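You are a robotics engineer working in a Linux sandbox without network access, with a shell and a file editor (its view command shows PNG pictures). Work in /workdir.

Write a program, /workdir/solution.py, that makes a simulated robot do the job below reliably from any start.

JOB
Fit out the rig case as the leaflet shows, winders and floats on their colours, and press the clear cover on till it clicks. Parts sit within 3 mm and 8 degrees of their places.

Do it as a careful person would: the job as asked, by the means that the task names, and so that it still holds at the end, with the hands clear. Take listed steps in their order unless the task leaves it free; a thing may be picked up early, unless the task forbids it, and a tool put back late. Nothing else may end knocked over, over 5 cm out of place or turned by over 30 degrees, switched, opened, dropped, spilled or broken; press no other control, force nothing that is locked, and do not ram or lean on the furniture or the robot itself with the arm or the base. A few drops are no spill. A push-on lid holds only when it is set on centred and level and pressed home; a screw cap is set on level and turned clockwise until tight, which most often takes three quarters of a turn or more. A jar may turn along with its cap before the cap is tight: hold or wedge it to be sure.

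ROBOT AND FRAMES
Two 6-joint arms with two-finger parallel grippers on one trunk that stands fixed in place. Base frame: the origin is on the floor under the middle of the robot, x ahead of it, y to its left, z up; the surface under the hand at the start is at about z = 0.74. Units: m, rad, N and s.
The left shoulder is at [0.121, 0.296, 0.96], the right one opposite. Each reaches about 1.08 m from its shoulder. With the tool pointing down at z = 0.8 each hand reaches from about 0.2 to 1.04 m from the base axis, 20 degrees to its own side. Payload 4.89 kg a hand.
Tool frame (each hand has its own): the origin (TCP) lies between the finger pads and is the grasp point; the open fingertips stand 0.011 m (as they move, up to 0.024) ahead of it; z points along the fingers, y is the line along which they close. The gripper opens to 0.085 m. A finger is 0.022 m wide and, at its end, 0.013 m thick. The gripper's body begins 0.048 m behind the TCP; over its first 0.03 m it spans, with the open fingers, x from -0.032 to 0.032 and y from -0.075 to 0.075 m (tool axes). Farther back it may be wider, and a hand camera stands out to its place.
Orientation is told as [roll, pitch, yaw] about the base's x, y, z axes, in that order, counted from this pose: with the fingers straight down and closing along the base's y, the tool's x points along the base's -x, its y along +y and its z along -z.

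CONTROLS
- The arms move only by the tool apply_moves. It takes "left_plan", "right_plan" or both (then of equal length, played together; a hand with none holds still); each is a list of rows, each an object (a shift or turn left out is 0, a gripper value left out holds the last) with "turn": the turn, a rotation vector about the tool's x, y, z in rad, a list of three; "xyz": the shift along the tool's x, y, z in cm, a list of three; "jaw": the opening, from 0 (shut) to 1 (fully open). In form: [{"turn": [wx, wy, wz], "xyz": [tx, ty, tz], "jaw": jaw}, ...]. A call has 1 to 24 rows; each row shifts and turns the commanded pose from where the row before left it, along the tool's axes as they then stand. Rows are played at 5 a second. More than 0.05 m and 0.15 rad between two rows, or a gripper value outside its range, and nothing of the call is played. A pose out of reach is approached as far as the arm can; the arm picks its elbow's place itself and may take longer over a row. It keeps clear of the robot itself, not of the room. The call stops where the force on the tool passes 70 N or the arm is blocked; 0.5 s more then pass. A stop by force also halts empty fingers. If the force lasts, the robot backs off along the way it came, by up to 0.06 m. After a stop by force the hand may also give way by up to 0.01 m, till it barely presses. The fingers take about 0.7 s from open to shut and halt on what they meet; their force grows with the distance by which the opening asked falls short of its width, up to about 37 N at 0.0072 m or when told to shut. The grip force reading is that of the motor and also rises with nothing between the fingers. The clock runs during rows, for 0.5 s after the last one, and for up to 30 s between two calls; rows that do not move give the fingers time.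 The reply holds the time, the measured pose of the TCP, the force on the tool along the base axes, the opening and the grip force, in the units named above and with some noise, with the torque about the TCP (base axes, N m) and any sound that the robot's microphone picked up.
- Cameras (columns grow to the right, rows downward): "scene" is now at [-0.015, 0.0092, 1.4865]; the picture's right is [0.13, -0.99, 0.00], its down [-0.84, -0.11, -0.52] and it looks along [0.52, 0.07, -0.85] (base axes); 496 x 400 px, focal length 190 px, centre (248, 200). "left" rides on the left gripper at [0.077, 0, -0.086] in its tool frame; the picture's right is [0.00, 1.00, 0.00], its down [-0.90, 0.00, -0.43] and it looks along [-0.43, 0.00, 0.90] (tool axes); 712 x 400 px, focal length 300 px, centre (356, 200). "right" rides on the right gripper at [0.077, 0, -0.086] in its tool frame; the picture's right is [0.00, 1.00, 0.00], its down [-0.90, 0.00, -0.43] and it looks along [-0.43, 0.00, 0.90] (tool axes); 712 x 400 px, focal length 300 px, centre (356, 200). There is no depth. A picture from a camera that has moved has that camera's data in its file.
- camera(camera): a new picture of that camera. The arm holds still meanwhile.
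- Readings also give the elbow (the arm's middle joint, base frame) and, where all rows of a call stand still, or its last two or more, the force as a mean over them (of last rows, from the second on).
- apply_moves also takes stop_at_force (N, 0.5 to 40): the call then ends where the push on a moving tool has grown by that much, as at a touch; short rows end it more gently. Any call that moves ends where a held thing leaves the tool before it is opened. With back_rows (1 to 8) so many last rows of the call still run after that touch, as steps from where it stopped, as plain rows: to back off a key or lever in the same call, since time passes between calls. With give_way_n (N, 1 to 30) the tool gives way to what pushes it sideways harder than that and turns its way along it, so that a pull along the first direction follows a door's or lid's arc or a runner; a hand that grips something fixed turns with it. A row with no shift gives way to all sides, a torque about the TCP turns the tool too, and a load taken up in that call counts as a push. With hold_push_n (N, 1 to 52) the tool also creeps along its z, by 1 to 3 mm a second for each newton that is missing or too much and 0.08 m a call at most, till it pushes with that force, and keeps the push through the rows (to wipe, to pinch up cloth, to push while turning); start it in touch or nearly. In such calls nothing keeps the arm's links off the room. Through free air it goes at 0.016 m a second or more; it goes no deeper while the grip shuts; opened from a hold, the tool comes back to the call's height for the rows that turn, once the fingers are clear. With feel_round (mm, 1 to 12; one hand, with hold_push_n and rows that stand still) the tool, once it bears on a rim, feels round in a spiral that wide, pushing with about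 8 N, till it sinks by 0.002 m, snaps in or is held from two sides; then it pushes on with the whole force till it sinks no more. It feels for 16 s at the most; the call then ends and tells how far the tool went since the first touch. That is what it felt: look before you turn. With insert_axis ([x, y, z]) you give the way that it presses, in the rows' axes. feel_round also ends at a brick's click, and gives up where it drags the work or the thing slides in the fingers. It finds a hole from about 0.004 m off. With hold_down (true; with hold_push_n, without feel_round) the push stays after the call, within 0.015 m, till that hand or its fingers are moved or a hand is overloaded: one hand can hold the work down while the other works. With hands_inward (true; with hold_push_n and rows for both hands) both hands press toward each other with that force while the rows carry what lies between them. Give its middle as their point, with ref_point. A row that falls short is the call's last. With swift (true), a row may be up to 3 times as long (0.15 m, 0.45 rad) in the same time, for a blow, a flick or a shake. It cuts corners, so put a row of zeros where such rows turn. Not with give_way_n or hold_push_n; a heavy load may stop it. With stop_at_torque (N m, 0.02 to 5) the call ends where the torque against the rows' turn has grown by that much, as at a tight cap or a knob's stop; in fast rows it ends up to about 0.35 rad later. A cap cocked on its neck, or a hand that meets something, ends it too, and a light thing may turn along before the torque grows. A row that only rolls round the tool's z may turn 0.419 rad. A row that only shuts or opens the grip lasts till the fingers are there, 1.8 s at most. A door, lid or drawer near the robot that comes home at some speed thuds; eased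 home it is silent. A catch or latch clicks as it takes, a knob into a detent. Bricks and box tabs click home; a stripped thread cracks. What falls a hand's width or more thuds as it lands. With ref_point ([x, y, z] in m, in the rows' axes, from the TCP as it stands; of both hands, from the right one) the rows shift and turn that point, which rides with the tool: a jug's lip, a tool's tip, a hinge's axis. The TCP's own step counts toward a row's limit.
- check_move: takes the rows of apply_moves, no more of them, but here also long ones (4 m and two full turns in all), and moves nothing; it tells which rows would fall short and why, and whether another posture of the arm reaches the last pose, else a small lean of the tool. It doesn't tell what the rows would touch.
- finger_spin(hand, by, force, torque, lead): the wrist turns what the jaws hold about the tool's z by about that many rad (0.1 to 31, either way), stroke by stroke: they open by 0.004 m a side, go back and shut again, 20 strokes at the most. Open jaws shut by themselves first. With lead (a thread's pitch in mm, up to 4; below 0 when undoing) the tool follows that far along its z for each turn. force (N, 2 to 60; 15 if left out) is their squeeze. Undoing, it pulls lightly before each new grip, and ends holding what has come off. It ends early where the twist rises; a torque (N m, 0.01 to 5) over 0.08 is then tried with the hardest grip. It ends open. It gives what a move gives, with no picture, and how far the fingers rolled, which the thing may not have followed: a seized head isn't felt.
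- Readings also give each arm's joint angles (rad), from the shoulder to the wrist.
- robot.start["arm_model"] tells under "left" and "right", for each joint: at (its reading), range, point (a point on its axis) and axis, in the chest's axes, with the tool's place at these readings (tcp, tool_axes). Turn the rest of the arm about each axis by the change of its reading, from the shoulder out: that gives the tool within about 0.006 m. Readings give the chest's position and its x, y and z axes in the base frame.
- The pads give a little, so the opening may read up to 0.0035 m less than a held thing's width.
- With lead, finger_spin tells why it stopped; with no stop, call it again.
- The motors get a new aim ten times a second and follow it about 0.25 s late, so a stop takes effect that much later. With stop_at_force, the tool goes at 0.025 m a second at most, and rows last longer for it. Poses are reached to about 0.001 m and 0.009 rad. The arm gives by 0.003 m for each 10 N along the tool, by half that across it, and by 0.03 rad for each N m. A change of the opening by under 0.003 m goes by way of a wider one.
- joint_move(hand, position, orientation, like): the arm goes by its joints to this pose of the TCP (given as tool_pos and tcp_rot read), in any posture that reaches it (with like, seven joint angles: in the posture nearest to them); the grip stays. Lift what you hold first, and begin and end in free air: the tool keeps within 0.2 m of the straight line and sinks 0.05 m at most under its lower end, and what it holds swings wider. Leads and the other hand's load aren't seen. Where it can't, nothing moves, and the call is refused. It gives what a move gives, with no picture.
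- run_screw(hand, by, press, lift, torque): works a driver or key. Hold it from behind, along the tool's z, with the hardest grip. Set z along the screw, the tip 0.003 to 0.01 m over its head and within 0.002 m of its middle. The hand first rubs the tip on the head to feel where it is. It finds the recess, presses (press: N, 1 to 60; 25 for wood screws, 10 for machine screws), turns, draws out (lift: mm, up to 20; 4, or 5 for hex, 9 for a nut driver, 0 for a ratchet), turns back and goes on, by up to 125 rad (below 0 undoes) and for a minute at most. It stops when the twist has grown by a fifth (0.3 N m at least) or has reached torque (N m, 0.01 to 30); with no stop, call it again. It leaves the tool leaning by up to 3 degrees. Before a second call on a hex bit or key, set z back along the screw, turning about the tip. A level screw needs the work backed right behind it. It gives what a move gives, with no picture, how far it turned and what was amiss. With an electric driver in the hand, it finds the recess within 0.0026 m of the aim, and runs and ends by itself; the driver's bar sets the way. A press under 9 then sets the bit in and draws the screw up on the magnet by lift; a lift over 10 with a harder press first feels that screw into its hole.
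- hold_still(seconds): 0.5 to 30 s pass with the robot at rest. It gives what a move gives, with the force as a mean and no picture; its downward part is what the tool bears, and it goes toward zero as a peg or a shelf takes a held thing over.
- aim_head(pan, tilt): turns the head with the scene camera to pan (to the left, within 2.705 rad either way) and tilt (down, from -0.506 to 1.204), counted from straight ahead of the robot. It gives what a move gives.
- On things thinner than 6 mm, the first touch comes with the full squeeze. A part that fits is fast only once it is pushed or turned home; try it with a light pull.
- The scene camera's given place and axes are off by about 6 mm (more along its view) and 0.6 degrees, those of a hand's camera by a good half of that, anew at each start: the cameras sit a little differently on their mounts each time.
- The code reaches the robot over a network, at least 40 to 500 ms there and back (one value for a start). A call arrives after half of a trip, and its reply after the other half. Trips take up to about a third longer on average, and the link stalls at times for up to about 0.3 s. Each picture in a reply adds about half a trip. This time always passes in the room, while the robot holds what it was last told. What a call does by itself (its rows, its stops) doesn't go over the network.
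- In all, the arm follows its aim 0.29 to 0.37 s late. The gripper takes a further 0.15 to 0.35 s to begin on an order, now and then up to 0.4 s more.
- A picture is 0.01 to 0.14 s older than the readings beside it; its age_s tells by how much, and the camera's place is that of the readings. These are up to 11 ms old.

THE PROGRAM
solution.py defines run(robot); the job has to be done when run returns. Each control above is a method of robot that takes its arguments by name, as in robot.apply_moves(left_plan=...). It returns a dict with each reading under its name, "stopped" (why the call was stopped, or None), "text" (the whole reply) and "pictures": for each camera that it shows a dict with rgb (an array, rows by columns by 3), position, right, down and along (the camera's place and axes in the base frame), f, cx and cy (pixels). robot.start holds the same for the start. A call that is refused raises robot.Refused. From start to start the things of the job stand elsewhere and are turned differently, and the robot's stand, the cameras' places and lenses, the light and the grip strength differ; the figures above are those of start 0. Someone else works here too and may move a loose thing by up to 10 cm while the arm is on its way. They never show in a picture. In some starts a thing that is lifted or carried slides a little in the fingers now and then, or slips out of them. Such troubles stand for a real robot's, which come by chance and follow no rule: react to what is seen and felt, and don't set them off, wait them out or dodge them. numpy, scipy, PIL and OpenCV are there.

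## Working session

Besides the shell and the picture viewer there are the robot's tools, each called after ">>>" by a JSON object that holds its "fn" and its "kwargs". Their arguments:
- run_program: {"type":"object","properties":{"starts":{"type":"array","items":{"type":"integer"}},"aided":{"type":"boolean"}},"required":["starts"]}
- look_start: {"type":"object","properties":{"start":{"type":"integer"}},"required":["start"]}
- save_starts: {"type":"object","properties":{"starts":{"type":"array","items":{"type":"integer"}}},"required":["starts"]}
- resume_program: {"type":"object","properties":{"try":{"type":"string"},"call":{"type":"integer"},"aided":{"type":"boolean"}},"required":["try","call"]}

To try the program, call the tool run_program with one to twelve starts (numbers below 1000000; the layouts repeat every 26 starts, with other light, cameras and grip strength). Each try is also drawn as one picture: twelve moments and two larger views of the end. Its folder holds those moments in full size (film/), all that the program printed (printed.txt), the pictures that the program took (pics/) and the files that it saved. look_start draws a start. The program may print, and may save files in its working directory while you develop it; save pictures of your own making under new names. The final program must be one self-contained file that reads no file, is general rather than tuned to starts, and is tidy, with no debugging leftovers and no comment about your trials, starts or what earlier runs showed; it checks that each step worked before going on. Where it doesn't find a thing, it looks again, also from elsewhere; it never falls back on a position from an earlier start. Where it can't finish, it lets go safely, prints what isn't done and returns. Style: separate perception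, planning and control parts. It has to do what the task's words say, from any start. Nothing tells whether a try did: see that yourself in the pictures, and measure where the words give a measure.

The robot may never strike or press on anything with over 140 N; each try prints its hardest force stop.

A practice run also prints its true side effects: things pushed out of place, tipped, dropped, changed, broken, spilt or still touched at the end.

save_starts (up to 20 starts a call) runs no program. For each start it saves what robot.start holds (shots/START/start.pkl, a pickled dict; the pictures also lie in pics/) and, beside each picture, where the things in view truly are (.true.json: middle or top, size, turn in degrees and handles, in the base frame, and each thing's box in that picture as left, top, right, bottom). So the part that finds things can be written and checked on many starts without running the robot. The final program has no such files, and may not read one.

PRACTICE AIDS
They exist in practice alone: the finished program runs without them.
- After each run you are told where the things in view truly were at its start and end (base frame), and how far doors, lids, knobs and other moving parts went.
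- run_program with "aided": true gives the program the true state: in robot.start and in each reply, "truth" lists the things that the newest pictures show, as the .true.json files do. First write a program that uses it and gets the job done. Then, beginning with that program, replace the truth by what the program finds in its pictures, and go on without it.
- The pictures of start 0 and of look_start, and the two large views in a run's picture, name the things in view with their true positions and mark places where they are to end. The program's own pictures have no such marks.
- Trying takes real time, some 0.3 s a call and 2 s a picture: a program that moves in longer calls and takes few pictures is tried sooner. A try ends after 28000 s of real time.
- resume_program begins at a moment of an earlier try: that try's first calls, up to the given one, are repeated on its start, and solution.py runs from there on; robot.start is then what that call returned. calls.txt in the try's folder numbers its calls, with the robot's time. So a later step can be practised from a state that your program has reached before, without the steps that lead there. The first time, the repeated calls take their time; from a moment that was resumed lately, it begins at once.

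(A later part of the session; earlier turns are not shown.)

```bash
cd /workdir; cat > tab.py <<'E'
import json,glob,pickle
T={}
for s in range(26):
    d={}
    for f in glob.glob(f'shots/{s}/pics/*.true.json'):
        for t in json.load(open(f))['things']: d[t['name']]=t
    T[s]=d
names=sorted({n for d in T.values() for n in d})
for n in names:
    print(n)
    for s in range(26):
        t=T[s].get(n)
        if t: print('   ',s,t['centre'],t['size'],t['yaw'],t['tilt'],t['foot_top_z'], {k:v for k,v in t.items() if k not in('name','centre','size','yaw','tilt','foot_top_z','box')} or '')
E
python3 tab.py
```

```text
blue rig winder
    0 [0.527, 0.404, 0.775] [0.016, 0.052, 0.052] 24.0 0 [0.749, 0.801] 
    1 [0.244, 0.151, 0.766] [0.016, 0.052, 0.052] 172.0 0 [0.74, 0.792] 
    2 [0.552, 0.052, 0.766] [0.016, 0.052, 0.052] 25.0 0 [0.74, 0.792] 
    3 [0.708, 0.299, 0.766] [0.016, 0.052, 0.052] 131.0 0 [0.74, 0.792] 
    4 [0.571, -0.071, 0.775] [0.016, 0.052, 0.052] 49.0 0 [0.749, 0.801] 
    5 [0.204, 0.288, 0.766] [0.016, 0.052, 0.052] 28.0 0 [0.74, 0.792] 
    6 [0.587, 0.019, 0.766] [0.016, 0.052, 0.052] -138.0 0 [0.74, 0.792] 
    7 [0.375, 0.129, 0.775] [0.016, 0.052, 0.052] -5.0 0 [0.749, 0.801] 
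    8 [0.763, 0.295, 0.766] [0.016, 0.052, 0.052] 34.0 0 [0.74, 0.792] 
    9 [0.617, 0.257, 0.748] [0.016, 0.052, 0.052] -167.0 90 [0.74, 0.756] 
    10 [0.317, -0.012, 0.766] [0.016, 0.052, 0.052] -12.0 0 [0.74, 0.792] 
    11 [0.558, 0.072, 0.775] [0.016, 0.052, 0.052] -10.0 0 [0.749, 0.801] 
    12 [0.288, 0.137, 0.748] [0.016, 0.052, 0.052] 74.0 90 [0.74, 0.756] 
    13 [0.694, 0.005, 0.766] [0.016, 0.052, 0.052] 156.0 0 [0.74, 0.792] 
    14 [0.563, 0.139, 0.766] [0.016, 0.052, 0.052] 82.0 0 [0.74, 0.792] 
    15 [0.343, 0.298, 0.775] [0.016, 0.052, 0.052] -97.0 0 [0.749, 0.801] 
    16 [0.418, 0.291, 0.775] [0.016, 0.052, 0.052] -176.0 0 [0.749, 0.801] 
    17 [0.475, 0.024, 0.775] [0.016, 0.052, 0.052] 49.0 0 [0.749, 0.801] 
    18 [0.663, -0.084, 0.766] [0.016, 0.052, 0.052] -91.0 0 [0.74, 0.792] 
    19 [0.441, 0.119, 0.775] [0.016, 0.052, 0.052] -99.0 0 [0.749, 0.801] 
    20 [0.722, 0.192, 0.766] [0.016, 0.052, 0.052] -77.0 0 [0.74, 0.792] 
    21 [0.535, 0.121, 0.775] [0.016, 0.052, 0.052] 93.0 0 [0.749, 0.801] 
    22 [0.562, -0.081, 0.748] [0.016, 0.052, 0.052] -157.0 90 [0.74, 0.756] 
    23 [0.396, 0.306, 0.775] [0.016, 0.052, 0.052] -112.0 0 [0.749, 0.801] 
    24 [0.47, 0.148, 0.775] [0.016, 0.052, 0.052] -3.0 0 [0.749, 0.801] 
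    25 [0.722, 0.036, 0.766] [0.016, 0.052, 0.052] -34.0 0 [0.74, 0.792] 
case leaflet
    0 [0.778, 0.092, 0.873] [0.42, 0.193, 0.265] -93.0 0 [0.74, 1.005] 
    1 [0.739, 0.027, 0.873] [0.42, 0.193, 0.265] -89.0 0 [0.74, 1.005] 
    2 [0.732, -0.073, 0.873] [0.42, 0.193, 0.265] -95.0 0 [0.74, 1.005] 
    3 [0.848, 0.035, 0.873] [0.42, 0.193, 0.265] -88.0 0 [0.74, 1.005] 
    5 [0.719, 0.025, 0.873] [0.42, 0.193, 0.265] -92.0 0 [0.74, 1.005] 
    6 [0.763, -0.102, 0.873] [0.42, 0.193, 0.265] -89.0 0 [0.74, 1.005] 
    9 [0.783, -0.1, 0.873] [0.42, 0.193, 0.265] -96.0 0 [0.74, 1.005] 
    11 [0.762, -0.118, 0.873] [0.42, 0.193, 0.265] -94.0 0 [0.74, 1.005] 
    12 [0.85, -0.158, 0.873] [0.42, 0.193, 0.265] -86.0 0 [0.74, 1.005] 
    15 [0.719, -0.055, 0.873] [0.42, 0.193, 0.265] -84.0 0 [0.74, 1.005] 
    16 [0.729, -0.092, 0.873] [0.42, 0.193, 0.265] -89.0 0 [0.74, 1.005] 
    17 [0.838, 0.169, 0.873] [0.42, 0.193, 0.265] -49.0 0 [0.74, 1.005] 
    22 [0.689, -0.121, 0.873] [0.42, 0.193, 0.265] -86.0 0 [0.74, 1.005] 
case parts board
    0 [0.42, 0.245, 0.753] [0.34, 0.28, 0.027] -90.0 0 [0.74, 0.767] 
    1 [0.42, 0.245, 0.753] [0.34, 0.28, 0.027] -90.0 0 [0.74, 0.767] 
    2 [0.37, 0.095, 0.753] [0.34, 0.28, 0.027] -90.0 0 [0.74, 0.767] 
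    3 [0.47, 0.195, 0.753] [0.34, 0.28, 0.027] -90.0 0 [0.74, 0.767] 
    6 [0.37, 0.095, 0.753] [0.34, 0.28, 0.027] -90.0 0 [0.74, 0.767] 
    7 [0.42, 0.095, 0.753] [0.34, 0.28, 0.027] -90.0 0 [0.74, 0.767] 
    8 [0.52, 0.195, 0.753] [0.34, 0.28, 0.027] -90.0 0 [0.74, 0.767] 
    9 [0.42, 0.095, 0.753] [0.34, 0.28, 0.027] -90.0 0 [0.74, 0.767] 
    10 [0.47, 0.095, 0.753] [0.34, 0.28, 0.027] -90.0 0 [0.74, 0.767] 
    11 [0.42, 0.045, 0.753] [0.34, 0.28, 0.027] -90.0 0 [0.74, 0.767] 
    12 [0.469, 0.11, 0.753] [0.34, 0.28, 0.027] -88.0 0 [0.74, 0.767] 
    13 [0.459, 0.109, 0.753] [0.34, 0.28, 0.027] -92.0 0 [0.74, 0.767] 
    15 [0.37, 0.195, 0.753] [0.34, 0.28, 0.027] -90.0 0 [0.74, 0.767] 
    16 [0.37, 0.195, 0.753] [0.34, 0.28, 0.027] -90.0 0 [0.74, 0.767] 
    17 [0.477, 0.046, 0.753] [0.34, 0.28, 0.027] -45.0 0 [0.74, 0.767] 
    18 [0.57, 0.095, 0.753] [0.34, 0.28, 0.027] -90.0 0 [0.74, 0.767] 
    19 [0.47, 0.095, 0.753] [0.34, 0.28, 0.027] -90.0 0 [0.74, 0.767] 
    20 [0.52, 0.195, 0.753] [0.34, 0.28, 0.027] -90.0 0 [0.74, 0.767] 
    21 [0.42, 0.145, 0.753] [0.34, 0.28, 0.027] -90.0 0 [0.74, 0.767] 
    22 [0.37, 0.045, 0.753] [0.34, 0.28, 0.027] -90.0 0 [0.74, 0.767] 
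    23 [0.51, 0.151, 0.753] [0.34, 0.28, 0.027] -92.0 0 [0.74, 0.767] 
    24 [0.42, 0.095, 0.753] [0.34, 0.28, 0.027] -90.0 0 [0.74, 0.767] 
    25 [0.52, 0.195, 0.753] [0.34, 0.28, 0.027] -90.0 0 [0.74, 0.767] 
clear cover
    0 [0.52, -0.098, 0.782] [0.247, 0.151, 0.084] -97.0 0 [0.74, 0.824] 
    1 [0.535, -0.09, 0.782] [0.247, 0.151, 0.084] -90.0 0 [0.74, 0.824] 
    2 [0.485, -0.253, 0.782] [0.247, 0.151, 0.084] -102.0 0 [0.74, 0.824] 
    3 [0.627, -0.133, 0.782] [0.247, 0.151, 0.084] -87.0 0 [0.74, 0.824] 
    4 [0.647, -0.246, 0.782] [0.247, 0.151, 0.084] 88.0 0 [0.74, 0.824] 
    5 [0.489, -0.222, 0.782] [0.247, 0.151, 0.084] -87.0 0 [0.74, 0.824] 
    6 [0.532, -0.283, 0.782] [0.247, 0.151, 0.084] -77.0 0 [0.74, 0.824] 
    7 [0.58, -0.267, 0.782] [0.247, 0.151, 0.084] -107.0 0 [0.74, 0.824] 
    8 [0.644, -0.192, 0.782] [0.247, 0.151, 0.084] -96.0 0 [0.74, 0.824] 
    9 [0.55, -0.304, 0.782] [0.247, 0.151, 0.084] -95.0 0 [0.74, 0.824] 
    10 [0.601, -0.365, 0.782] [0.247, 0.151, 0.084] -93.0 0 [0.74, 0.824] 
    11 [0.542, -0.321, 0.782] [0.247, 0.151, 0.084] -88.0 0 [0.74, 0.824] 
    12 [0.574, -0.237, 0.782] [0.247, 0.151, 0.084] -92.0 0 [0.74, 0.824] 
    13 [0.622, -0.332, 0.782] [0.247, 0.151, 0.084] 109.0 0 [0.74, 0.824] 
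    14 [0.49, -0.328, 0.782] [0.247, 0.151, 0.084] -93.0 0 [0.74, 0.824] 
    15 [0.507, -0.16, 0.782] [0.247, 0.151, 0.084] -92.0 0 [0.74, 0.824] 
    16 [0.491, -0.153, 0.782] [0.247, 0.151, 0.084] -77.0 0 [0.74, 0.824] 
    17 [0.8, -0.11, 0.782] [0.247, 0.151, 0.084] -45.0 0 [0.74, 0.824] 
    18 [0.679, -0.244, 0.782] [0.247, 0.151, 0.084] -79.0 0 [0.74, 0.824] 
    19 [0.613, -0.289, 0.782] [0.247, 0.151, 0.084] 96.0 0 [0.74, 0.824] 
    20 [0.651, -0.148, 0.782] [0.247, 0.151, 0.084] -96.0 0 [0.74, 0.824] 
    21 [0.568, -0.2, 0.782] [0.247, 0.151, 0.084] -101.0 0 [0.74, 0.824] 
    22 [0.485, -0.29, 0.782] [0.247, 0.151, 0.084] -90.0 0 [0.74, 0.824] 
    23 [0.673, -0.252, 0.782] [0.247, 0.151, 0.084] -93.0 0 [0.74, 0.824] 
    24 [0.547, -0.285, 0.782] [0.247, 0.151, 0.084] -97.0 0 [0.74, 0.824] 
    25 [0.647, -0.155, 0.782] [0.247, 0.151, 0.084] -93.0 0 [0.74, 0.824] 
green rig winder
    0 [0.253, 0.295, 0.766] [0.016, 0.052, 0.052] -179.0 0 [0.74, 0.792] 
    1 [0.499, 0.055, 0.767] [0.016, 0.052, 0.052] 76.0 47 [0.734, 0.8] 
    2 [0.204, -0.029, 0.766] [0.016, 0.052, 0.052] -1.0 0 [0.74, 0.792] 
    3 [0.696, 0.037, 0.766] [0.016, 0.052, 0.052] 99.0 0 [0.74, 0.792] 
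    4 [0.708, -0.079, 0.748] [0.016, 0.052, 0.052] 77.0 90 [0.74, 0.756] 
    5 [0.463, -0.012, 0.775] [0.016, 0.052, 0.052] 122.0 0 [0.749, 0.801] 
    6 [0.564, -0.093, 0.766] [0.016, 0.052, 0.052] -87.0 0 [0.74, 0.792] 
    7 [0.533, 0.236, 0.775] [0.016, 0.052, 0.052] -63.0 0 [0.749, 0.801] 
    8 [0.449, 0.318, 0.775] [0.016, 0.052, 0.052] -26.0 0 [0.749, 0.801] 
    9 [0.281, -0.073, 0.775] [0.016, 0.052, 0.052] -119.0 0 [0.749, 0.801] 
    10 [0.334, 0.246, 0.775] [0.016, 0.052, 0.052] 19.0 0 [0.749, 0.801] 
    11 [0.255, -0.028, 0.766] [0.016, 0.052, 0.052] 47.0 0 [0.74, 0.792] 
    12 [0.576, -0.039, 0.775] [0.016, 0.052, 0.052] -57.0 0 [0.749, 0.801] 
    13 [0.391, 0.036, 0.775] [0.016, 0.052, 0.052] -13.0 0 [0.749, 0.801] 
    14 [0.502, -0.013, 0.775] [0.016, 0.052, 0.052] 12.0 9 [0.745, 0.805] 
    15 [0.4, 0.35, 0.775] [0.016, 0.052, 0.052] -110.0 0 [0.749, 0.801] 
    16 [0.615, 0.311, 0.766] [0.016, 0.052, 0.052] 171.0 0 [0.74, 0.792] 
    17 [0.476, 0.238, 0.775] [0.016, 0.052, 0.052] 50.0 0 [0.749, 0.801] 
    18 [0.514, 0.244, 0.775] [0.016, 0.052, 0.052] 159.0 0 [0.749, 0.801] 
    19 [0.448, 0.193, 0.775] [0.016, 0.052, 0.052] 124.0 0 [0.749, 0.801] 
    20 [0.527, 0.384, 0.766] [0.016, 0.052, 0.052] -130.0 0 [0.74, 0.792] 
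    21 [0.403, -0.005, 0.775] [0.016, 0.052, 0.052] 139.0 0 [0.749, 0.801] 
    22 [0.536, -0.024, 0.766] [0.016, 0.052, 0.052] 129.0 0 [0.74, 0.792] 
    23 [0.374, 0.219, 0.775] [0.016, 0.052, 0.052] -22.0 0 [0.749, 0.801] 
    24 [0.302, 0.243, 0.775] [0.016, 0.052, 0.052] -166.0 0 [0.749, 0.801] 
    25 [0.776, 0.283, 0.766] [0.016, 0.052, 0.052] -124.0 0 [0.74, 0.792] 
large sinker
    0 [0.377, 0.344, 0.771] [0.022, 0.022, 0.044] 43.0 0 [0.749, 0.793] 
    1 [0.302, 0.115, 0.771] [0.022, 0.022, 0.044] -57.0 0 [0.749, 0.793] 
    2 [0.595, 0.188, 0.762] [0.022, 0.022, 0.044] -93.0 0 [0.74, 0.784] 
    3 [0.46, 0.177, 0.771] [0.022, 0.022, 0.044] -156.0 0 [0.749, 0.793] 
    4 [0.419, 0.093, 0.771] [0.022, 0.022, 0.044] -119.0 0 [0.749, 0.793] 
    5 [0.473, 0.12, 0.771] [0.022, 0.022, 0.044] 64.0 0 [0.749, 0.793] 
    6 [0.503, -0.029, 0.771] [0.022, 0.022, 0.044] -51.0 0 [0.749, 0.793] 
    7 [0.615, -0.029, 0.762] [0.022, 0.022, 0.044] -11.0 0 [0.74, 0.784] 
    8 [0.352, 0.082, 0.751] [0.022, 0.022, 0.044] -102.0 90 [0.74, 0.762] 
    9 [0.618, 0.183, 0.762] [0.022, 0.022, 0.044] -62.0 0 [0.74, 0.784] 
    10 [0.403, 0.277, 0.762] [0.022, 0.022, 0.044] -41.0 0 [0.74, 0.784] 
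    11 [0.615, -0.136, 0.762] [0.022, 0.022, 0.044] 176.0 0 [0.74, 0.784] 
    12 [0.434, 0.263, 0.771] [0.022, 0.022, 0.044] -114.0 0 [0.749, 0.793] 
    13 [0.7, 0.226, 0.762] [0.022, 0.022, 0.044] 124.0 0 [0.74, 0.784] 
    14 [0.577, -0.008, 0.762] [0.022, 0.022, 0.044] -57.0 0 [0.74, 0.784] 
    15 [0.251, 0.397, 0.751] [0.022, 0.022, 0.044] 176.0 90 [0.736, 0.766] 
    16 [0.217, 0.206, 0.762] [0.022, 0.022, 0.044] -98.0 0 [0.74, 0.784] 
    17 [0.402, -0.074, 0.771] [0.022, 0.022, 0.044] 152.0 0 [0.749, 0.793] 
    18 [0.6, 0.245, 0.771] [0.022, 0.022, 0.044] 41.0 0 [0.749, 0.793] 
    19 [0.374, -0.045, 0.771] [0.022, 0.022, 0.044] -111.0 0 [0.749, 0.793] 
    20 [0.396, 0.038, 0.771] [0.022, 0.022, 0.044] 59.0 0 [0.749, 0.793] 
    21 [0.62, 0.019, 0.762] [0.022, 0.022, 0.044] 63.0 0 [0.74, 0.784] 
    22 [0.309, 0.081, 0.771] [0.022, 0.022, 0.044] 71.0 0 [0.749, 0.793] 
    23 [0.638, 0.043, 0.771] [0.022, 0.022, 0.044] 1.0 0 [0.749, 0.793] 
    24 [0.59, 0.135, 0.751] [0.022, 0.022, 0.044] 91.0 90 [0.738, 0.764] 
    25 [0.442, 0.172, 0.771] [0.022, 0.022, 0.044] 103.0 0 [0.749, 0.793] 
long divider
    0 [0.44, 0.245, 0.77] [0.231, 0.004, 0.042] -90.0 0 [0.749, 0.791] 
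    1 [0.44, 0.245, 0.77] [0.231, 0.004, 0.042] -90.0 0 [0.749, 0.791] 
    2 [0.39, 0.095, 0.77] [0.231, 0.004, 0.042] -90.0 0 [0.749, 0.791] 
    3 [0.49, 0.195, 0.77] [0.231, 0.004, 0.042] -90.0 0 [0.749, 0.791] 
    4 [0.54, 0.095, 0.77] [0.231, 0.004, 0.042] -90.0 0 [0.749, 0.791] 
    5 [0.39, 0.145, 0.77] [0.231, 0.004, 0.042] -90.0 0 [0.749, 0.791] 
    6 [0.39, 0.095, 0.77] [0.231, 0.004, 0.042] -90.0 0 [0.749, 0.791] 
    7 [0.44, 0.095, 0.77] [0.231, 0.004, 0.042] -90.0 0 [0.749, 0.791] 
    8 [0.54, 0.195, 0.77] [0.231, 0.004, 0.042] -90.0 0 [0.749, 0.791] 
    9 [0.44, 0.095, 0.77] [0.231, 0.004, 0.042] -90.0 0 [0.749, 0.791] 
    10 [0.49, 0.095, 0.77] [0.231, 0.004, 0.042] -90.0 0 [0.749, 0.791] 
    11 [0.44, 0.045, 0.77] [0.231, 0.004, 0.042] -90.0 0 [0.749, 0.791] 
    12 [0.489, 0.111, 0.77] [0.231, 0.004, 0.042] -88.0 0 [0.749, 0.791] 
    13 [0.479, 0.109, 0.77] [0.231, 0.004, 0.042] -92.0 0 [0.749, 0.791] 
    14 [0.39, 0.045, 0.77] [0.231, 0.004, 0.042] -90.0 0 [0.749, 0.791] 
    15 [0.39, 0.195, 0.77] [0.231, 0.004, 0.042] -90.0 0 [0.749, 0.791] 
    16 [0.39, 0.195, 0.77] [0.231, 0.004, 0.042] -90.0 0 [0.749, 0.791] 
    17 [0.491, 0.06, 0.77] [0.231, 0.004, 0.042] -45.0 0 [0.749, 0.791] 
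    18 [0.59, 0.095, 0.77] [0.231, 0.004, 0.042] -90.0 0 [0.749, 0.791] 
    19 [0.49, 0.095, 0.77] [0.231, 0.004, 0.042] -90.0 0 [0.749, 0.791] 
    20 [0.54, 0.195, 0.77] [0.231, 0.004, 0.042] -90.0 0 [0.749, 0.791] 
    21 [0.44, 0.145, 0.77] [0.231, 0.004, 0.042] -90.0 0 [0.749, 0.791] 
    22 [0.39, 0.045, 0.77] [0.231, 0.004, 0.042] -90.0 0 [0.749, 0.791] 
    23 [0.53, 0.15, 0.77] [0.231, 0.004, 0.042] -92.0 0 [0.749, 0.791] 
    24 [0.44, 0.095, 0.77] [0.231, 0.004, 0.042] -90.0 0 [0.749, 0.791] 
    25 [0.54, 0.195, 0.77] [0.231, 0.004, 0.042] -90.0 0 [0.749, 0.791] 
medium sinker
    1 [0.594, 0.414, 0.76] [0.018, 0.018, 0.04] 131.0 0 [0.74, 0.78] 
    3 [0.354, 0.099, 0.769] [0.018, 0.018, 0.04] -22.0 0 [0.749, 0.789] 
    4 [0.623, 0.244, 0.769] [0.018, 0.018, 0.04] 38.0 0 [0.749, 0.789] 
    5 [0.268, -0.014, 0.769] [0.018, 0.018, 0.04] -61.0 0 [0.749, 0.789] 
    6 [0.353, 0.289, 0.76] [0.018, 0.018, 0.04] -165.0 0 [0.74, 0.78] 
    7 [0.37, -0.071, 0.769] [0.018, 0.018, 0.04] -82.0 0 [0.749, 0.789] 
    8 [0.389, 0.253, 0.769] [0.018, 0.018, 0.04] 15.0 0 [0.749, 0.789] 
    9 [0.595, 0.028, 0.76] [0.018, 0.018, 0.04] -92.0 0 [0.74, 0.78] 
    10 [0.353, -0.105, 0.76] [0.018, 0.018, 0.04] 5.0 0 [0.74, 0.78] 
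    11 [0.325, -0.1, 0.769] [0.018, 0.018, 0.04] -94.0 0 [0.749, 0.789] 
    12 [0.692, 0.063, 0.76] [0.018, 0.018, 0.04] -148.0 0 [0.74, 0.78] 
    13 [0.633, 0.166, 0.76] [0.018, 0.018, 0.04] 124.0 0 [0.74, 0.78] 
    14 [0.314, -0.15, 0.751] [0.018, 0.018, 0.04] 174.0 84 [0.739, 0.763] 
    15 [0.206, 0.067, 0.749] [0.018, 0.018, 0.04] 86.0 90 [0.736, 0.761] 
    17 [0.543, -0.163, 0.749] [0.018, 0.018, 0.04] -136.0 90 [0.738, 0.759] 
    18 [0.563, -0.1, 0.749] [0.018, 0.018, 0.04] -4.0 90 [0.736, 0.761] 
    19 [0.639, 0.147, 0.749] [0.018, 0.018, 0.04] -91.0 90 [0.736, 0.761] 
    20 [0.436, 0.392, 0.76] [0.018, 0.018, 0.04] 51.0 0 [0.74, 0.78] 
    21 [0.247, 0.142, 0.76] [0.018, 0.018, 0.04] 172.0 0 [0.74, 0.78] 
    22 [0.422, 0.105, 0.769] [0.018, 0.018, 0.04] -31.0 0 [0.749, 0.789] 
    23 [0.538, -0.012, 0.769] [0.018, 0.018, 0.04] 170.0 0 [0.749, 0.789] 
    24 [0.381, 0.072, 0.769] [0.018, 0.018, 0.04] 102.0 0 [0.749, 0.789] 
    25 [0.739, 0.229, 0.76] [0.018, 0.018, 0.04] -9.0 0 [0.74, 0.78] 
orange float
    0 [0.376, 0.231, 0.776] [0.025, 0.025, 0.054] 179.0 0 [0.749, 0.803] 
    1 [0.489, 0.156, 0.776] [0.025, 0.025, 0.054] 7.0 0 [0.749, 0.803] 
    2 [0.36, 0.202, 0.776] [0.025, 0.025, 0.054] 94.0 0 [0.749, 0.803] 
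    3 [0.555, 0.105, 0.776] [0.025, 0.025, 0.054] 146.0 0 [0.749, 0.803] 
    4 [0.385, 0.197, 0.776] [0.025, 0.025, 0.054] 80.0 0 [0.749, 0.803] 
    5 [0.544, -0.028, 0.767] [0.025, 0.025, 0.054] 133.0 0 [0.74, 0.794] 
    6 [0.254, 0.245, 0.776] [0.025, 0.025, 0.054] -17.0 0 [0.749, 0.803] 
    7 [0.251, 0.113, 0.767] [0.025, 0.025, 0.054] 140.0 0 [0.74, 0.794] 
    8 [0.492, -0.017, 0.767] [0.025, 0.025, 0.054] 113.0 0 [0.74, 0.794] 
    9 [0.453, 0.24, 0.776] [0.025, 0.025, 0.054] -73.0 0 [0.749, 0.803] 
    10 [0.357, 0.101, 0.776] [0.025, 0.025, 0.054] -41.0 0 [0.749, 0.803] 
    11 [0.535, 0.225, 0.767] [0.025, 0.025, 0.054] 36.0 0 [0.74, 0.794] 
    12 [0.336, 0.245, 0.776] [0.025, 0.025, 0.054] 104.0 0 [0.749, 0.803] 
    13 [0.693, -0.143, 0.767] [0.025, 0.025, 0.054] 81.0 0 [0.74, 0.794] 
< truncated lines 213-222 >
...5, 0.025, 0.054] -128.0 0 [0.74, 0.794] 
    24 [0.621, -0.021, 0.767] [0.025, 0.025, 0.054] 144.0 0 [0.74, 0.794] 
    25 [0.47, -0.044, 0.767] [0.025, 0.025, 0.054] 110.0 0 [0.74, 0.794] 
orange rig winder
    0 [0.318, 0.199, 0.775] [0.016, 0.052, 0.052] -172.0 0 [0.749, 0.801] 
    1 [0.558, 0.316, 0.775] [0.016, 0.052, 0.052] 36.0 0 [0.749, 0.801] 
    2 [0.576, -0.021, 0.766] [0.016, 0.052, 0.052] -53.0 0 [0.74, 0.792] 
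    3 [0.318, 0.23, 0.766] [0.016, 0.052, 0.052] 169.0 0 [0.74, 0.792] 
    4 [0.729, 0.017, 0.766] [0.016, 0.052, 0.052] 45.0 0 [0.74, 0.792] 
    5 [0.434, 0.217, 0.775] [0.016, 0.052, 0.052] 107.0 0 [0.749, 0.801] 
    6 [0.358, -0.046, 0.775] [0.016, 0.052, 0.052] 162.0 0 [0.749, 0.801] 
    7 [0.481, 0.149, 0.775] [0.016, 0.052, 0.052] -176.0 0 [0.749, 0.801] 
    8 [0.498, 0.174, 0.775] [0.016, 0.052, 0.052] 84.0 0 [0.749, 0.801] 
    9 [0.602, 0.087, 0.766] [0.016, 0.052, 0.052] 75.0 0 [0.74, 0.792] 
    10 [0.429, 0.187, 0.775] [0.016, 0.052, 0.052] 98.0 0 [0.749, 0.801] 
    11 [0.293, 0.035, 0.775] [0.016, 0.052, 0.052] -83.0 0 [0.749, 0.801] 
    12 [0.445, -0.05, 0.775] [0.016, 0.052, 0.052] -11.0 0 [0.749, 0.801] 
    13 [0.467, -0.088, 0.754] [0.016, 0.052, 0.052] 50.0 90 [0.74, 0.768] 
    14 [0.562, 0.06, 0.766] [0.016, 0.052, 0.052] 37.0 0 [0.74, 0.792] 
    15 [0.556, 0.09, 0.766] [0.016, 0.052, 0.052] 113.0 0 [0.74, 0.792] 
    16 [0.563, 0.095, 0.766] [0.016, 0.052, 0.052] -67.0 0 [0.74, 0.792] 
    17 [0.429, -0.124, 0.766] [0.016, 0.052, 0.052] 28.0 0 [0.74, 0.792] 
    18 [0.777, 0.228, 0.766] [0.016, 0.052, 0.052] -74.0 0 [0.74, 0.792] 
    19 [0.668, -0.099, 0.766] [0.016, 0.052, 0.052] -36.0 0 [0.74, 0.792] 
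    20 [0.731, 0.071, 0.766] [0.016, 0.052, 0.052] 43.0 0 [0.74, 0.792] 
    21 [0.444, 0.343, 0.766] [0.016, 0.052, 0.052] -89.0 0 [0.74, 0.792] 
    22 [0.418, -0.121, 0.775] [0.016, 0.052, 0.052] -3.0 0 [0.749, 0.801] 
    23 [0.634, -0.007, 0.775] [0.016, 0.052, 0.052] -73.0 0 [0.749, 0.801] 
    24 [0.496, -0.12, 0.748] [0.016, 0.052, 0.052] 32.0 90 [0.74, 0.756] 
    25 [0.453, 0.348, 0.775] [0.016, 0.052, 0.052] -102.0 0 [0.749, 0.801] 
red beaded hook
    4 [0.609, -0.562, 0.756] [0.067, 0.033, 0.014] -76.0 0 [0.749, 0.763] 
    5 [0.459, -0.512, 0.756] [0.067, 0.033, 0.014] -76.0 0 [0.749, 0.763] 
    14 [0.459, -0.612, 0.756] [0.067, 0.033, 0.014] -76.0 0 [0.749, 0.763] 
    19 [0.559, -0.562, 0.756] [0.067, 0.033, 0.014] -76.0 0 [0.749, 0.763] 
    21 [0.509, -0.512, 0.756] [0.067, 0.033, 0.014] -76.0 0 [0.749, 0.763] 
    23 [0.609, -0.512, 0.756] [0.067, 0.033, 0.014] -76.0 0 [0.749, 0.763] 
red rig winder
    0 [0.474, 0.18, 0.775] [0.016, 0.052, 0.052] -166.0 0 [0.749, 0.801] 
    1 [0.309, 0.027, 0.748] [0.016, 0.052, 0.052] -5.0 90 [0.74, 0.756] 
    2 [0.208, 0.173, 0.766] [0.016, 0.052, 0.052] -108.0 0 [0.74, 0.792] 
    3 [0.649, 0.297, 0.766] [0.016, 0.052, 0.052] -7.0 0 [0.74, 0.792] 
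    4 [0.749, -0.074, 0.766] [0.016, 0.052, 0.052] 166.0 0 [0.74, 0.792] 
    5 [0.279, 0.274, 0.775] [0.016, 0.052, 0.052] -102.0 0 [0.749, 0.801] 
    6 [0.267, 0.011, 0.775] [0.016, 0.052, 0.052] -118.0 0 [0.749, 0.801] 
    7 [0.498, -0.051, 0.775] [0.016, 0.052, 0.052] -85.0 0 [0.749, 0.801] 
    8 [0.373, 0.388, 0.766] [0.016, 0.052, 0.052] 118.0 0 [0.74, 0.792] 
    9 [0.424, 0.281, 0.766] [0.016, 0.052, 0.052] -84.0 0 [0.74, 0.792] 
    10 [0.296, -0.148, 0.766] [0.016, 0.052, 0.052] -6.0 0 [0.74, 0.792] 
    11 [0.601, 0.07, 0.766] [0.016, 0.052, 0.052] 170.0 0 [0.74, 0.792] 
    12 [0.674, 0.002, 0.766] [0.016, 0.052, 0.052] 18.0 0 [0.74, 0.792] 
    13 [0.356, 0.271, 0.775] [0.016, 0.052, 0.052] -160.0 0 [0.749, 0.801] 
    14 [0.204, 0.13, 0.766] [0.016, 0.052, 0.052] 145.0 0 [0.74, 0.792] 
    15 [0.561, 0.008, 0.766] [0.016, 0.052, 0.052] 124.0 0 [0.74, 0.792] 
    16 [0.575, 0.214, 0.766] [0.016, 0.052, 0.052] -75.0 0 [0.74, 0.792] 
    17 [0.336, 0.179, 0.766] [0.016, 0.052, 0.052] -78.0 0 [0.74, 0.792] 
    18 [0.466, 0.257, 0.775] [0.016, 0.052, 0.052] -11.0 0 [0.749, 0.801] 
    19 [0.347, 0.245, 0.775] [0.016, 0.052, 0.052] 47.0 0 [0.749, 0.801] 
    20 [0.733, 0.128, 0.766] [0.016, 0.052, 0.052] 92.0 0 [0.74, 0.792] 
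    21 [0.504, -0.05, 0.766] [0.016, 0.052, 0.052] 145.0 96 [0.737, 0.795] 
    22 [0.579, 0.172, 0.766] [0.016, 0.052, 0.052] -39.0 0 [0.74, 0.792] 
    23 [0.783, 0.065, 0.766] [0.016, 0.052, 0.052] 82.0 60 [0.731, 0.801] 
    24 [0.394, 0.207, 0.775] [0.016, 0.052, 0.052] 116.0 0 [0.749, 0.801] 
    25 [0.453, 0.101, 0.775] [0.016, 0.052, 0.052] 0.0 0 [0.749, 0.801] 
rig case
    0 [0.328, -0.082, 0.752] [0.247, 0.151, 0.024] -92.0 0 [0.74, 0.764] 
    1 [0.363, -0.131, 0.752] [0.247, 0.151, 0.024] -87.0 0 [0.74, 0.764] 
    2 [0.273, -0.247, 0.752] [0.247, 0.151, 0.024] -89.0 0 [0.74, 0.764] 
    3 [0.394, -0.155, 0.752] [0.247, 0.151, 0.024] -85.0 0 [0.74, 0.764] 
    4 [0.434, -0.268, 0.752] [0.247, 0.151, 0.024] -89.0 0 [0.74, 0.764] 
    5 [0.293, -0.236, 0.752] [0.247, 0.151, 0.024] -87.0 0 [0.74, 0.764] 
    6 [0.304, -0.284, 0.752] [0.247, 0.151, 0.024] -105.0 0 [0.74, 0.764] 
    7 [0.345, -0.235, 0.752] [0.247, 0.151, 0.024] -85.0 0 [0.74, 0.764] 
    8 [0.453, -0.217, 0.752] [0.247, 0.151, 0.024] 90.0 0 [0.74, 0.764] 
    9 [0.347, -0.313, 0.752] [0.247, 0.151, 0.024] -99.0 0 [0.74, 0.764] 
    10 [0.41, -0.26, 0.752] [0.247, 0.151, 0.024] -96.0 0 [0.74, 0.764] 
    11 [0.341, -0.322, 0.752] [0.247, 0.151, 0.024] -88.0 0 [0.74, 0.764] 
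    12 [0.388, -0.245, 0.752] [0.247, 0.151, 0.024] -95.0 0 [0.74, 0.764] 
    13 [0.38, -0.232, 0.752] [0.247, 0.151, 0.024] -89.0 0 [0.74, 0.764] 
    14 [0.295, -0.295, 0.752] [0.247, 0.151, 0.024] -79.0 0 [0.74, 0.764] 
    15 [0.282, -0.23, 0.752] [0.247, 0.151, 0.024] 78.0 0 [0.74, 0.764] 
    16 [0.287, -0.142, 0.752] [0.247, 0.151, 0.024] -92.0 0 [0.74, 0.764] 
    17 [0.654, -0.256, 0.752] [0.247, 0.151, 0.024] -42.0 0 [0.74, 0.764] 
    18 [0.481, -0.279, 0.752] [0.247, 0.151, 0.024] -92.0 0 [0.74, 0.764] 
    19 [0.395, -0.286, 0.752] [0.247, 0.151, 0.024] -89.0 0 [0.74, 0.764] 
    20 [0.431, -0.17, 0.752] [0.247, 0.151, 0.024] 79.0 0 [0.74, 0.764] 
    21 [0.356, -0.195, 0.752] [0.247, 0.151, 0.024] -84.0 0 [0.74, 0.764] 
    22 [0.296, -0.305, 0.752] [0.247, 0.151, 0.024] -85.0 0 [0.74, 0.764] 
    23 [0.435, -0.229, 0.752] [0.247, 0.151, 0.024] 77.0 0 [0.74, 0.764] 
    24 [0.345, -0.297, 0.752] [0.247, 0.151, 0.024] 80.0 0 [0.74, 0.764] 
    25 [0.418, -0.214, 0.752] [0.247, 0.151, 0.024] 94.0 0 [0.74, 0.764] 
short divider
    0 [0.315, 0.315, 0.77] [0.065, 0.004, 0.042] -90.0 0 [0.749, 0.791] 
    1 [0.315, 0.315, 0.77] [0.065, 0.004, 0.042] -90.0 0 [0.749, 0.791] 
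    2 [0.265, 0.165, 0.77] [0.065, 0.004, 0.042] -90.0 0 [0.749, 0.791] 
    3 [0.365, 0.265, 0.77] [0.065, 0.004, 0.042] -90.0 0 [0.749, 0.791] 
    4 [0.415, 0.165, 0.77] [0.065, 0.004, 0.042] -90.0 0 [0.749, 0.791] 
    5 [0.265, 0.215, 0.77] [0.065, 0.004, 0.042] -90.0 0 [0.749, 0.791] 
    6 [0.265, 0.165, 0.77] [0.065, 0.004, 0.042] -90.0 0 [0.749, 0.791] 
    7 [0.315, 0.165, 0.77] [0.065, 0.004, 0.042] -90.0 0 [0.749, 0.791] 
    8 [0.415, 0.265, 0.77] [0.065, 0.004, 0.042] -90.0 0 [0.749, 0.791] 
    9 [0.315, 0.165, 0.77] [0.065, 0.004, 0.042] -90.0 0 [0.749, 0.791] 
    10 [0.365, 0.165, 0.77] [0.065, 0.004, 0.042] -90.0 0 [0.749, 0.791] 
    11 [0.315, 0.115, 0.77] [0.065, 0.004, 0.042] -90.0 0 [0.749, 0.791] 
    12 [0.362, 0.176, 0.77] [0.065, 0.004, 0.042] -88.0 0 [0.749, 0.791] 
    13 [0.356, 0.182, 0.77] [0.065, 0.004, 0.042] -92.0 0 [0.749, 0.791] 
    14 [0.265, 0.115, 0.77] [0.065, 0.004, 0.042] -90.0 0 [0.749, 0.791] 
    15 [0.265, 0.265, 0.77] [0.065, 0.004, 0.042] -90.0 0 [0.749, 0.791] 
    16 [0.265, 0.265, 0.77] [0.065, 0.004, 0.042] -90.0 0 [0.749, 0.791] 
    17 [0.354, 0.021, 0.77] [0.065, 0.004, 0.042] -45.0 0 [0.749, 0.791] 
    18 [0.465, 0.165, 0.77] [0.065, 0.004, 0.042] -90.0 0 [0.749, 0.791] 
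    19 [0.365, 0.165, 0.77] [0.065, 0.004, 0.042] -90.0 0 [0.749, 0.791] 
    20 [0.415, 0.265, 0.77] [0.065, 0.004, 0.042] -90.0 0 [0.749, 0.791] 
    21 [0.315, 0.215, 0.77] [0.065, 0.004, 0.042] -90.0 0 [0.749, 0.791] 
    22 [0.265, 0.115, 0.77] [0.065, 0.004, 0.042] -90.0 0 [0.749, 0.791] 
    23 [0.408, 0.225, 0.77] [0.065, 0.004, 0.042] -92.0 0 [0.749, 0.791] 
    24 [0.315, 0.165, 0.77] [0.065, 0.004, 0.042] -90.0 0 [0.749, 0.791] 
    25 [0.415, 0.265, 0.77] [0.065, 0.004, 0.042] -90.0 0 [0.749, 0.791] 
small sinker
    4 [0.588, 0.283, 0.747] [0.014, 0.014, 0.036] -178.0 90 [0.737, 0.757] 
    7 [0.61, 0.031, 0.758] [0.014, 0.014, 0.036] 107.0 0 [0.74, 0.776] 
    8 [0.521, 0.399, 0.758] [0.014, 0.014, 0.036] -124.0 0 [0.74, 0.776] 
    10 [0.434, -0.016, 0.767] [0.014, 0.014, 0.036] 73.0 0 [0.749, 0.785] 
    13 [0.554, -0.085, 0.758] [0.014, 0.014, 0.036] -55.0 0 [0.74, 0.776] 
    14 [0.506, 0.238, 0.758] [0.014, 0.014, 0.036] 112.0 0 [0.74, 0.776] 
    18 [0.566, 0.074, 0.767] [0.014, 0.014, 0.036] 14.0 0 [0.749, 0.785] 
    20 [0.564, 0.07, 0.767] [0.014, 0.014, 0.036] -169.0 0 [0.749, 0.785] 
    24 [0.637, 0.162, 0.758] [0.014, 0.014, 0.036] 13.0 0 [0.74, 0.776] 
    25 [0.701, 0.17, 0.758] [0.014, 0.014, 0.036] -121.0 0 [0.74, 0.776] 
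spare hook tub
    0 [0.504, 0.077, 0.766] [0.042, 0.042, 0.034] 20.0 0 [0.749, 0.783] 
    1 [0.678, 0.347, 0.757] [0.042, 0.042, 0.034] -160.0 0 [0.74, 0.774] 
    2 [0.21, 0.091, 0.761] [0.042, 0.042, 0.034] -176.0 15 [0.739, 0.784] 
    3 [0.474, 0.035, 0.766] [0.042, 0.042, 0.034] -58.0 0 [0.749, 0.783] 
    4 [0.478, -0.067, 0.766] [0.042, 0.042, 0.034] 78.0 0 [0.749, 0.783] 
    5 [0.22, 0.169, 0.763] [0.042, 0.042, 0.034] 93.0 23 [0.739, 0.787] 
    6 [0.281, -0.066, 0.766] [0.042, 0.042, 0.034] 23.0 0 [0.749, 0.783] 
    7 [0.27, 0.009, 0.763] [0.042, 0.042, 0.034] -132.0 23 [0.736, 0.79] 
    8 [0.362, 0.129, 0.762] [0.042, 0.042, 0.034] -56.0 16 [0.737, 0.786] 
    9 [0.605, -0.021, 0.757] [0.042, 0.042, 0.034] -102.0 0 [0.74, 0.774] 
    10 [0.365, 0.025, 0.766] [0.042, 0.042, 0.034] -90.0 0 [0.749, 0.783] 
    11 [0.606, -0.007, 0.757] [0.042, 0.042, 0.034] -114.0 0 [0.74, 0.774] 
    12 [0.366, -0.06, 0.766] [0.042, 0.042, 0.034] 0.0 0 [0.749, 0.783] 
    13 [0.58, 0.257, 0.766] [0.042, 0.042, 0.034] 110.0 0 [0.749, 0.783] 
    14 [0.249, 0.039, 0.766] [0.042, 0.042, 0.034] 115.0 0 [0.749, 0.783] 
    15 [0.278, 0.171, 0.766] [0.042, 0.042, 0.034] 23.0 0 [0.749, 0.783] 
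    16 [0.234, 0.335, 0.766] [0.042, 0.042, 0.034] 10.0 0 [0.749, 0.783] 
    17 [0.659, 0.122, 0.757] [0.042, 0.042, 0.034] -32.0 0 [0.74, 0.774] 
    18 [0.408, 0.162, 0.757] [0.042, 0.042, 0.034] 65.0 0 [0.74, 0.774] 
    19 [0.311, 0.035, 0.761] [0.042, 0.042, 0.034] -136.0 16 [0.737, 0.786] 
    20 [0.444, 0.193, 0.766] [0.042, 0.042, 0.034] -112.0 0 [0.749, 0.783] 
    21 [0.297, 0.302, 0.766] [0.042, 0.042, 0.034] 120.0 0 [0.749, 0.783] 
    22 [0.183, 0.082, 0.757] [0.042, 0.042, 0.034] -46.0 0 [0.74, 0.774] 
    23 [0.376, 0.008, 0.766] [0.042, 0.042, 0.034] -2.0 0 [0.749, 0.783] 
    24 [0.282, -0.033, 0.766] [0.042, 0.042, 0.034] 30.0 0 [0.749, 0.783] 
    25 [0.35, 0.07, 0.757] [0.042, 0.042, 0.034] -91.0 0 [0.74, 0.774] 
white float
    0 [0.465, 0.44, 0.767] [0.025, 0.025, 0.054] 144.0 0 [0.74, 0.794] 
    1 [0.594, 0.144, 0.767] [0.025, 0.025, 0.054] 122.0 0 [0.74, 0.794] 
    2 [0.272, 0.043, 0.776] [0.025, 0.025, 0.054] -48.0 0 [0.749, 0.803] 
    3 [0.693, 0.227, 0.767] [0.025, 0.025, 0.054] -112.0 0 [0.74, 0.794] 
    4 [0.694, 0.118, 0.767] [0.025, 0.025, 0.054] 30.0 0 [0.74, 0.794] 
    5 [0.335, 0.129, 0.776] [0.025, 0.025, 0.054] -109.0 0 [0.749, 0.803] 
    6 [0.199, 0.183, 0.767] [0.025, 0.025, 0.054] -171.0 0 [0.74, 0.794] 
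    7 [0.473, 0.248, 0.776] [0.025, 0.025, 0.054] -28.0 0 [0.749, 0.803] 
    8 [0.601, 0.352, 0.776] [0.025, 0.025, 0.054] -177.0 0 [0.749, 0.803] 
    9 [0.613, -0.105, 0.767] [0.025, 0.025, 0.054] 142.0 0 [0.74, 0.794] 
    10 [0.307, 0.095, 0.767] [0.025, 0.025, 0.054] -121.0 0 [0.74, 0.794] 
    11 [0.549, -0.031, 0.776] [0.025, 0.025, 0.054] 161.0 0 [0.749, 0.803] 
    12 [0.42, 0.058, 0.776] [0.025, 0.025, 0.054] 143.0 0 [0.749, 0.803] 
    13 [0.496, 0.266, 0.776] [0.025, 0.025, 0.054] 142.0 0 [0.749, 0.803] 
    14 [0.181, 0.0, 0.767] [0.025, 0.025, 0.054] -24.0 0 [0.74, 0.794] 
    15 [0.416, 0.049, 0.776] [0.025, 0.025, 0.054] -43.0 0 [0.749, 0.803] 
    16 [0.317, 0.232, 0.776] [0.025, 0.025, 0.054] -7.0 0 [0.749, 0.803] 
    17 [0.506, -0.16, 0.761] [0.025, 0.025, 0.054] 133.0 90 [0.744, 0.779] 
    18 [0.428, -0.106, 0.767] [0.025, 0.025, 0.054] -28.0 0 [0.74, 0.794] 
    19 [0.462, 0.274, 0.767] [0.025, 0.025, 0.054] 27.0 0 [0.74, 0.794] 
    20 [0.584, 0.161, 0.776] [0.025, 0.025, 0.054] -165.0 0 [0.749, 0.803] 
    21 [0.406, 0.22, 0.776] [0.025, 0.025, 0.054] 47.0 0 [0.749, 0.803] 
    22 [0.353, 0.125, 0.776] [0.025, 0.025, 0.054] -45.0 0 [0.749, 0.803] 
    23 [0.701, 0.151, 0.767] [0.025, 0.025, 0.054] 0.0 0 [0.74, 0.794] 
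    24 [0.248, 0.082, 0.767] [0.025, 0.025, 0.054] -151.0 0 [0.74, 0.794] 
    25 [0.7, 0.32, 0.767] [0.025, 0.025, 0.054] 164.0 0 [0.74, 0.794] 
yellow rig winder
    0 [0.624, 0.138, 0.766] [0.016, 0.052, 0.052] 136.0 0 [0.74, 0.792] 
    1 [0.336, 0.406, 0.775] [0.016, 0.052, 0.052] -176.0 0 [0.749, 0.801] 
    2 [0.526, -0.036, 0.766] [0.016, 0.052, 0.052] 178.0 0 [0.74, 0.792] 
    3 [0.681, 0.172, 0.766] [0.016, 0.052, 0.052] 68.0 0 [0.74, 0.792] 
    4 [0.449, 0.261, 0.775] [0.016, 0.052, 0.052] 155.0 0 [0.749, 0.801] 
    5 [0.36, 0.337, 0.766] [0.016, 0.052, 0.052] -76.0 0 [0.74, 0.792] 
    6 [0.587, 0.255, 0.766] [0.016, 0.052, 0.052] 103.0 0 [0.74, 0.792] 
    7 [0.654, 0.222, 0.766] [0.016, 0.052, 0.052] -64.0 0 [0.74, 0.792] 
    8 [0.728, -0.002, 0.766] [0.016, 0.052, 0.052] -31.0 0 [0.74, 0.792] 
    9 [0.303, 0.087, 0.775] [0.016, 0.052, 0.052] -169.0 0 [0.749, 0.801] 
    10 [0.665, 0.211, 0.766] [0.016, 0.052, 0.052] -85.0 0 [0.74, 0.792] 
    11 [0.638, 0.155, 0.766] [0.016, 0.052, 0.052] -95.0 0 [0.74, 0.792] 
    12 [0.585, 0.271, 0.775] [0.016, 0.052, 0.052] -48.0 0 [0.749, 0.801] 
    13 [0.333, -0.049, 0.775] [0.016, 0.052, 0.052] -159.0 0 [0.749, 0.801] 
    14 [0.305, 0.194, 0.775] [0.016, 0.052, 0.052] 172.0 0 [0.749, 0.801] 
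    15 [0.516, 0.328, 0.755] [0.016, 0.052, 0.052] -180.0 72 [0.74, 0.771] 
    16 [0.506, 0.347, 0.775] [0.016, 0.052, 0.052] -179.0 0 [0.749, 0.801] 
    17 [0.433, 0.187, 0.775] [0.016, 0.052, 0.052] 149.0 0 [0.749, 0.801] 
    18 [0.51, -0.045, 0.775] [0.016, 0.052, 0.052] 168.0 0 [0.749, 0.801] 
    19 [0.679, 0.178, 0.766] [0.016, 0.052, 0.052] -139.0 0 [0.74, 0.792] 
    20 [0.455, 0.289, 0.775] [0.016, 0.052, 0.052] -48.0 0 [0.749, 0.801] 
    21 [0.648, 0.278, 0.766] [0.016, 0.052, 0.052] 96.0 0 [0.74, 0.792] 
    22 [0.531, 0.03, 0.766] [0.016, 0.052, 0.052] -75.0 0 [0.74, 0.792] 
    23 [0.452, 0.301, 0.775] [0.016, 0.052, 0.052] 4.0 0 [0.749, 0.801] 
    24 [0.496, 0.258, 0.775] [0.016, 0.052, 0.052] -35.0 0 [0.749, 0.801] 
    25 [0.713, 0.129, 0.766] [0.016, 0.052, 0.052] 101.0 0 [0.74, 0.792] 
```

```bash
mkdir -p /workdir/dev; cd /workdir; cat > dev/base.py <<'E'
import numpy as np, pickle, time
from scipy.spatial.transform import Rotation as Rot
R0 = np.diag([-1.0, 1.0, -1.0])
def rot_of(rpy): return Rot.from_euler('xyz', rpy).as_matrix() @ R0
def rpy_of(R): return Rot.from_matrix(R @ R0.T).as_euler('xyz')
CAM_P = np.array([0.077, 0, -0.086])
CAM_R = np.array([[0,1,0],[-0.9026,0,-0.4305],[-0.4305,0,0.9026]]).T
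def pose(r, hand): return np.array(r[hand+'_tool_pos']), rot_of(r[hand+'_tcp_rot'])
def rows_to(p0, Ra, p1, Rb, step=0.045, astep=0.14, jaw=None):
    rv = Rot.from_matrix(Ra.T @ Rb).as_rotvec()
    n = max(1, int(np.ceil(max(np.linalg.norm(p1-p0)/step, np.linalg.norm(rv)/astep))))
    rows=[]; R=Ra.copy(); dR=Rot.from_rotvec(rv/n).as_matrix()
    for i in range(n):
        row={'xyz':(R.T@(p1-p0)/n*100).tolist(),'turn':(rv/n).tolist()}
        if jaw is not None: row['jaw']=jaw
        rows.append(row); R=R@dR
    return rows
class Bot:
    def __init__(s, robot):
        s.robot=robot; s.r=robot.start; s.n=0
    def goto(s, hand, p, R, jaw=None, **kw):
        p0,Ra=pose(s.r,hand)
        rows=rows_to(p0,Ra,np.array(p,float),R,jaw=jaw)
        for i in range(0,len(rows),24):
            s.r=s.robot.apply_moves(**{hand+'_plan':rows[i:i+24]},**kw)
        p2,R2=pose(s.r,hand)
        print('goto',hand,np.round(p,4),'err',np.round((p2-p)*1000,1),np.round(Rot.from_matrix(R2@R.T).as_rotvec(),3),s.r['stopped'],'t',s.r['time'],list(s.r['pictures']))
    def cam_at(s, hand, c, R, jaw=None):
        s.goto(hand, np.array(c)-R@CAM_P, R, jaw)
    def shot(s, cam, name):
        r=s.robot.camera(camera=cam)
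        pickle.dump(r,open(name+'.pkl','wb'))
        return r
E
cat dev/base.py > solution.py; cat >> solution.py <<'E'
def run(robot):
    b=Bot(robot)
    # leaflet
    R=rot_of([0,-0.55,0])
    b.cam_at('right',[0.50,0.09,1.06],R)
    print(b.r['text'])
    r=b.shot('right','leaf0'); print(r['text'], r.keys())
    k=1
    for (x,z) in((0.655,1.02),(0.605,0.935)):
        for y in (0.21,0.09,-0.03):
            b.cam_at('right',[x-0.05,y,z+0.03],R)
            b.shot('right',f'leaf{k}'); k+=1
    R=rot_of([0,0.44,0])
    b.cam_at('right',[0.40,-0.08,1.05],R); b.shot('right','case0')
    b.cam_at('right',[0.33,-0.08,0.93],R); b.shot('right','case1')
    R=rot_of([0,0,0])
    b.cam_at('right',[0.24,-0.08,0.90],R); b.shot('right','case2')
    b.cam_at('right',[0.24,-0.08,1.0],R);
    b.cam_at('right',[0.40,-0.1,1.0],R); b.shot('right','cover0')
    R=rot_of([0,0.44,0])
    b.cam_at('left',[0.42,0.245,1.15],R); b.shot('left','board0')
    b.cam_at('left',[0.36,0.245,0.98],R); b.shot('left','board1')
    b.cam_at('left',[0.5,0.245,0.98],R); b.shot('left','board2')
    b.shot('scene','scene')
E
```

```text
(no output)
```

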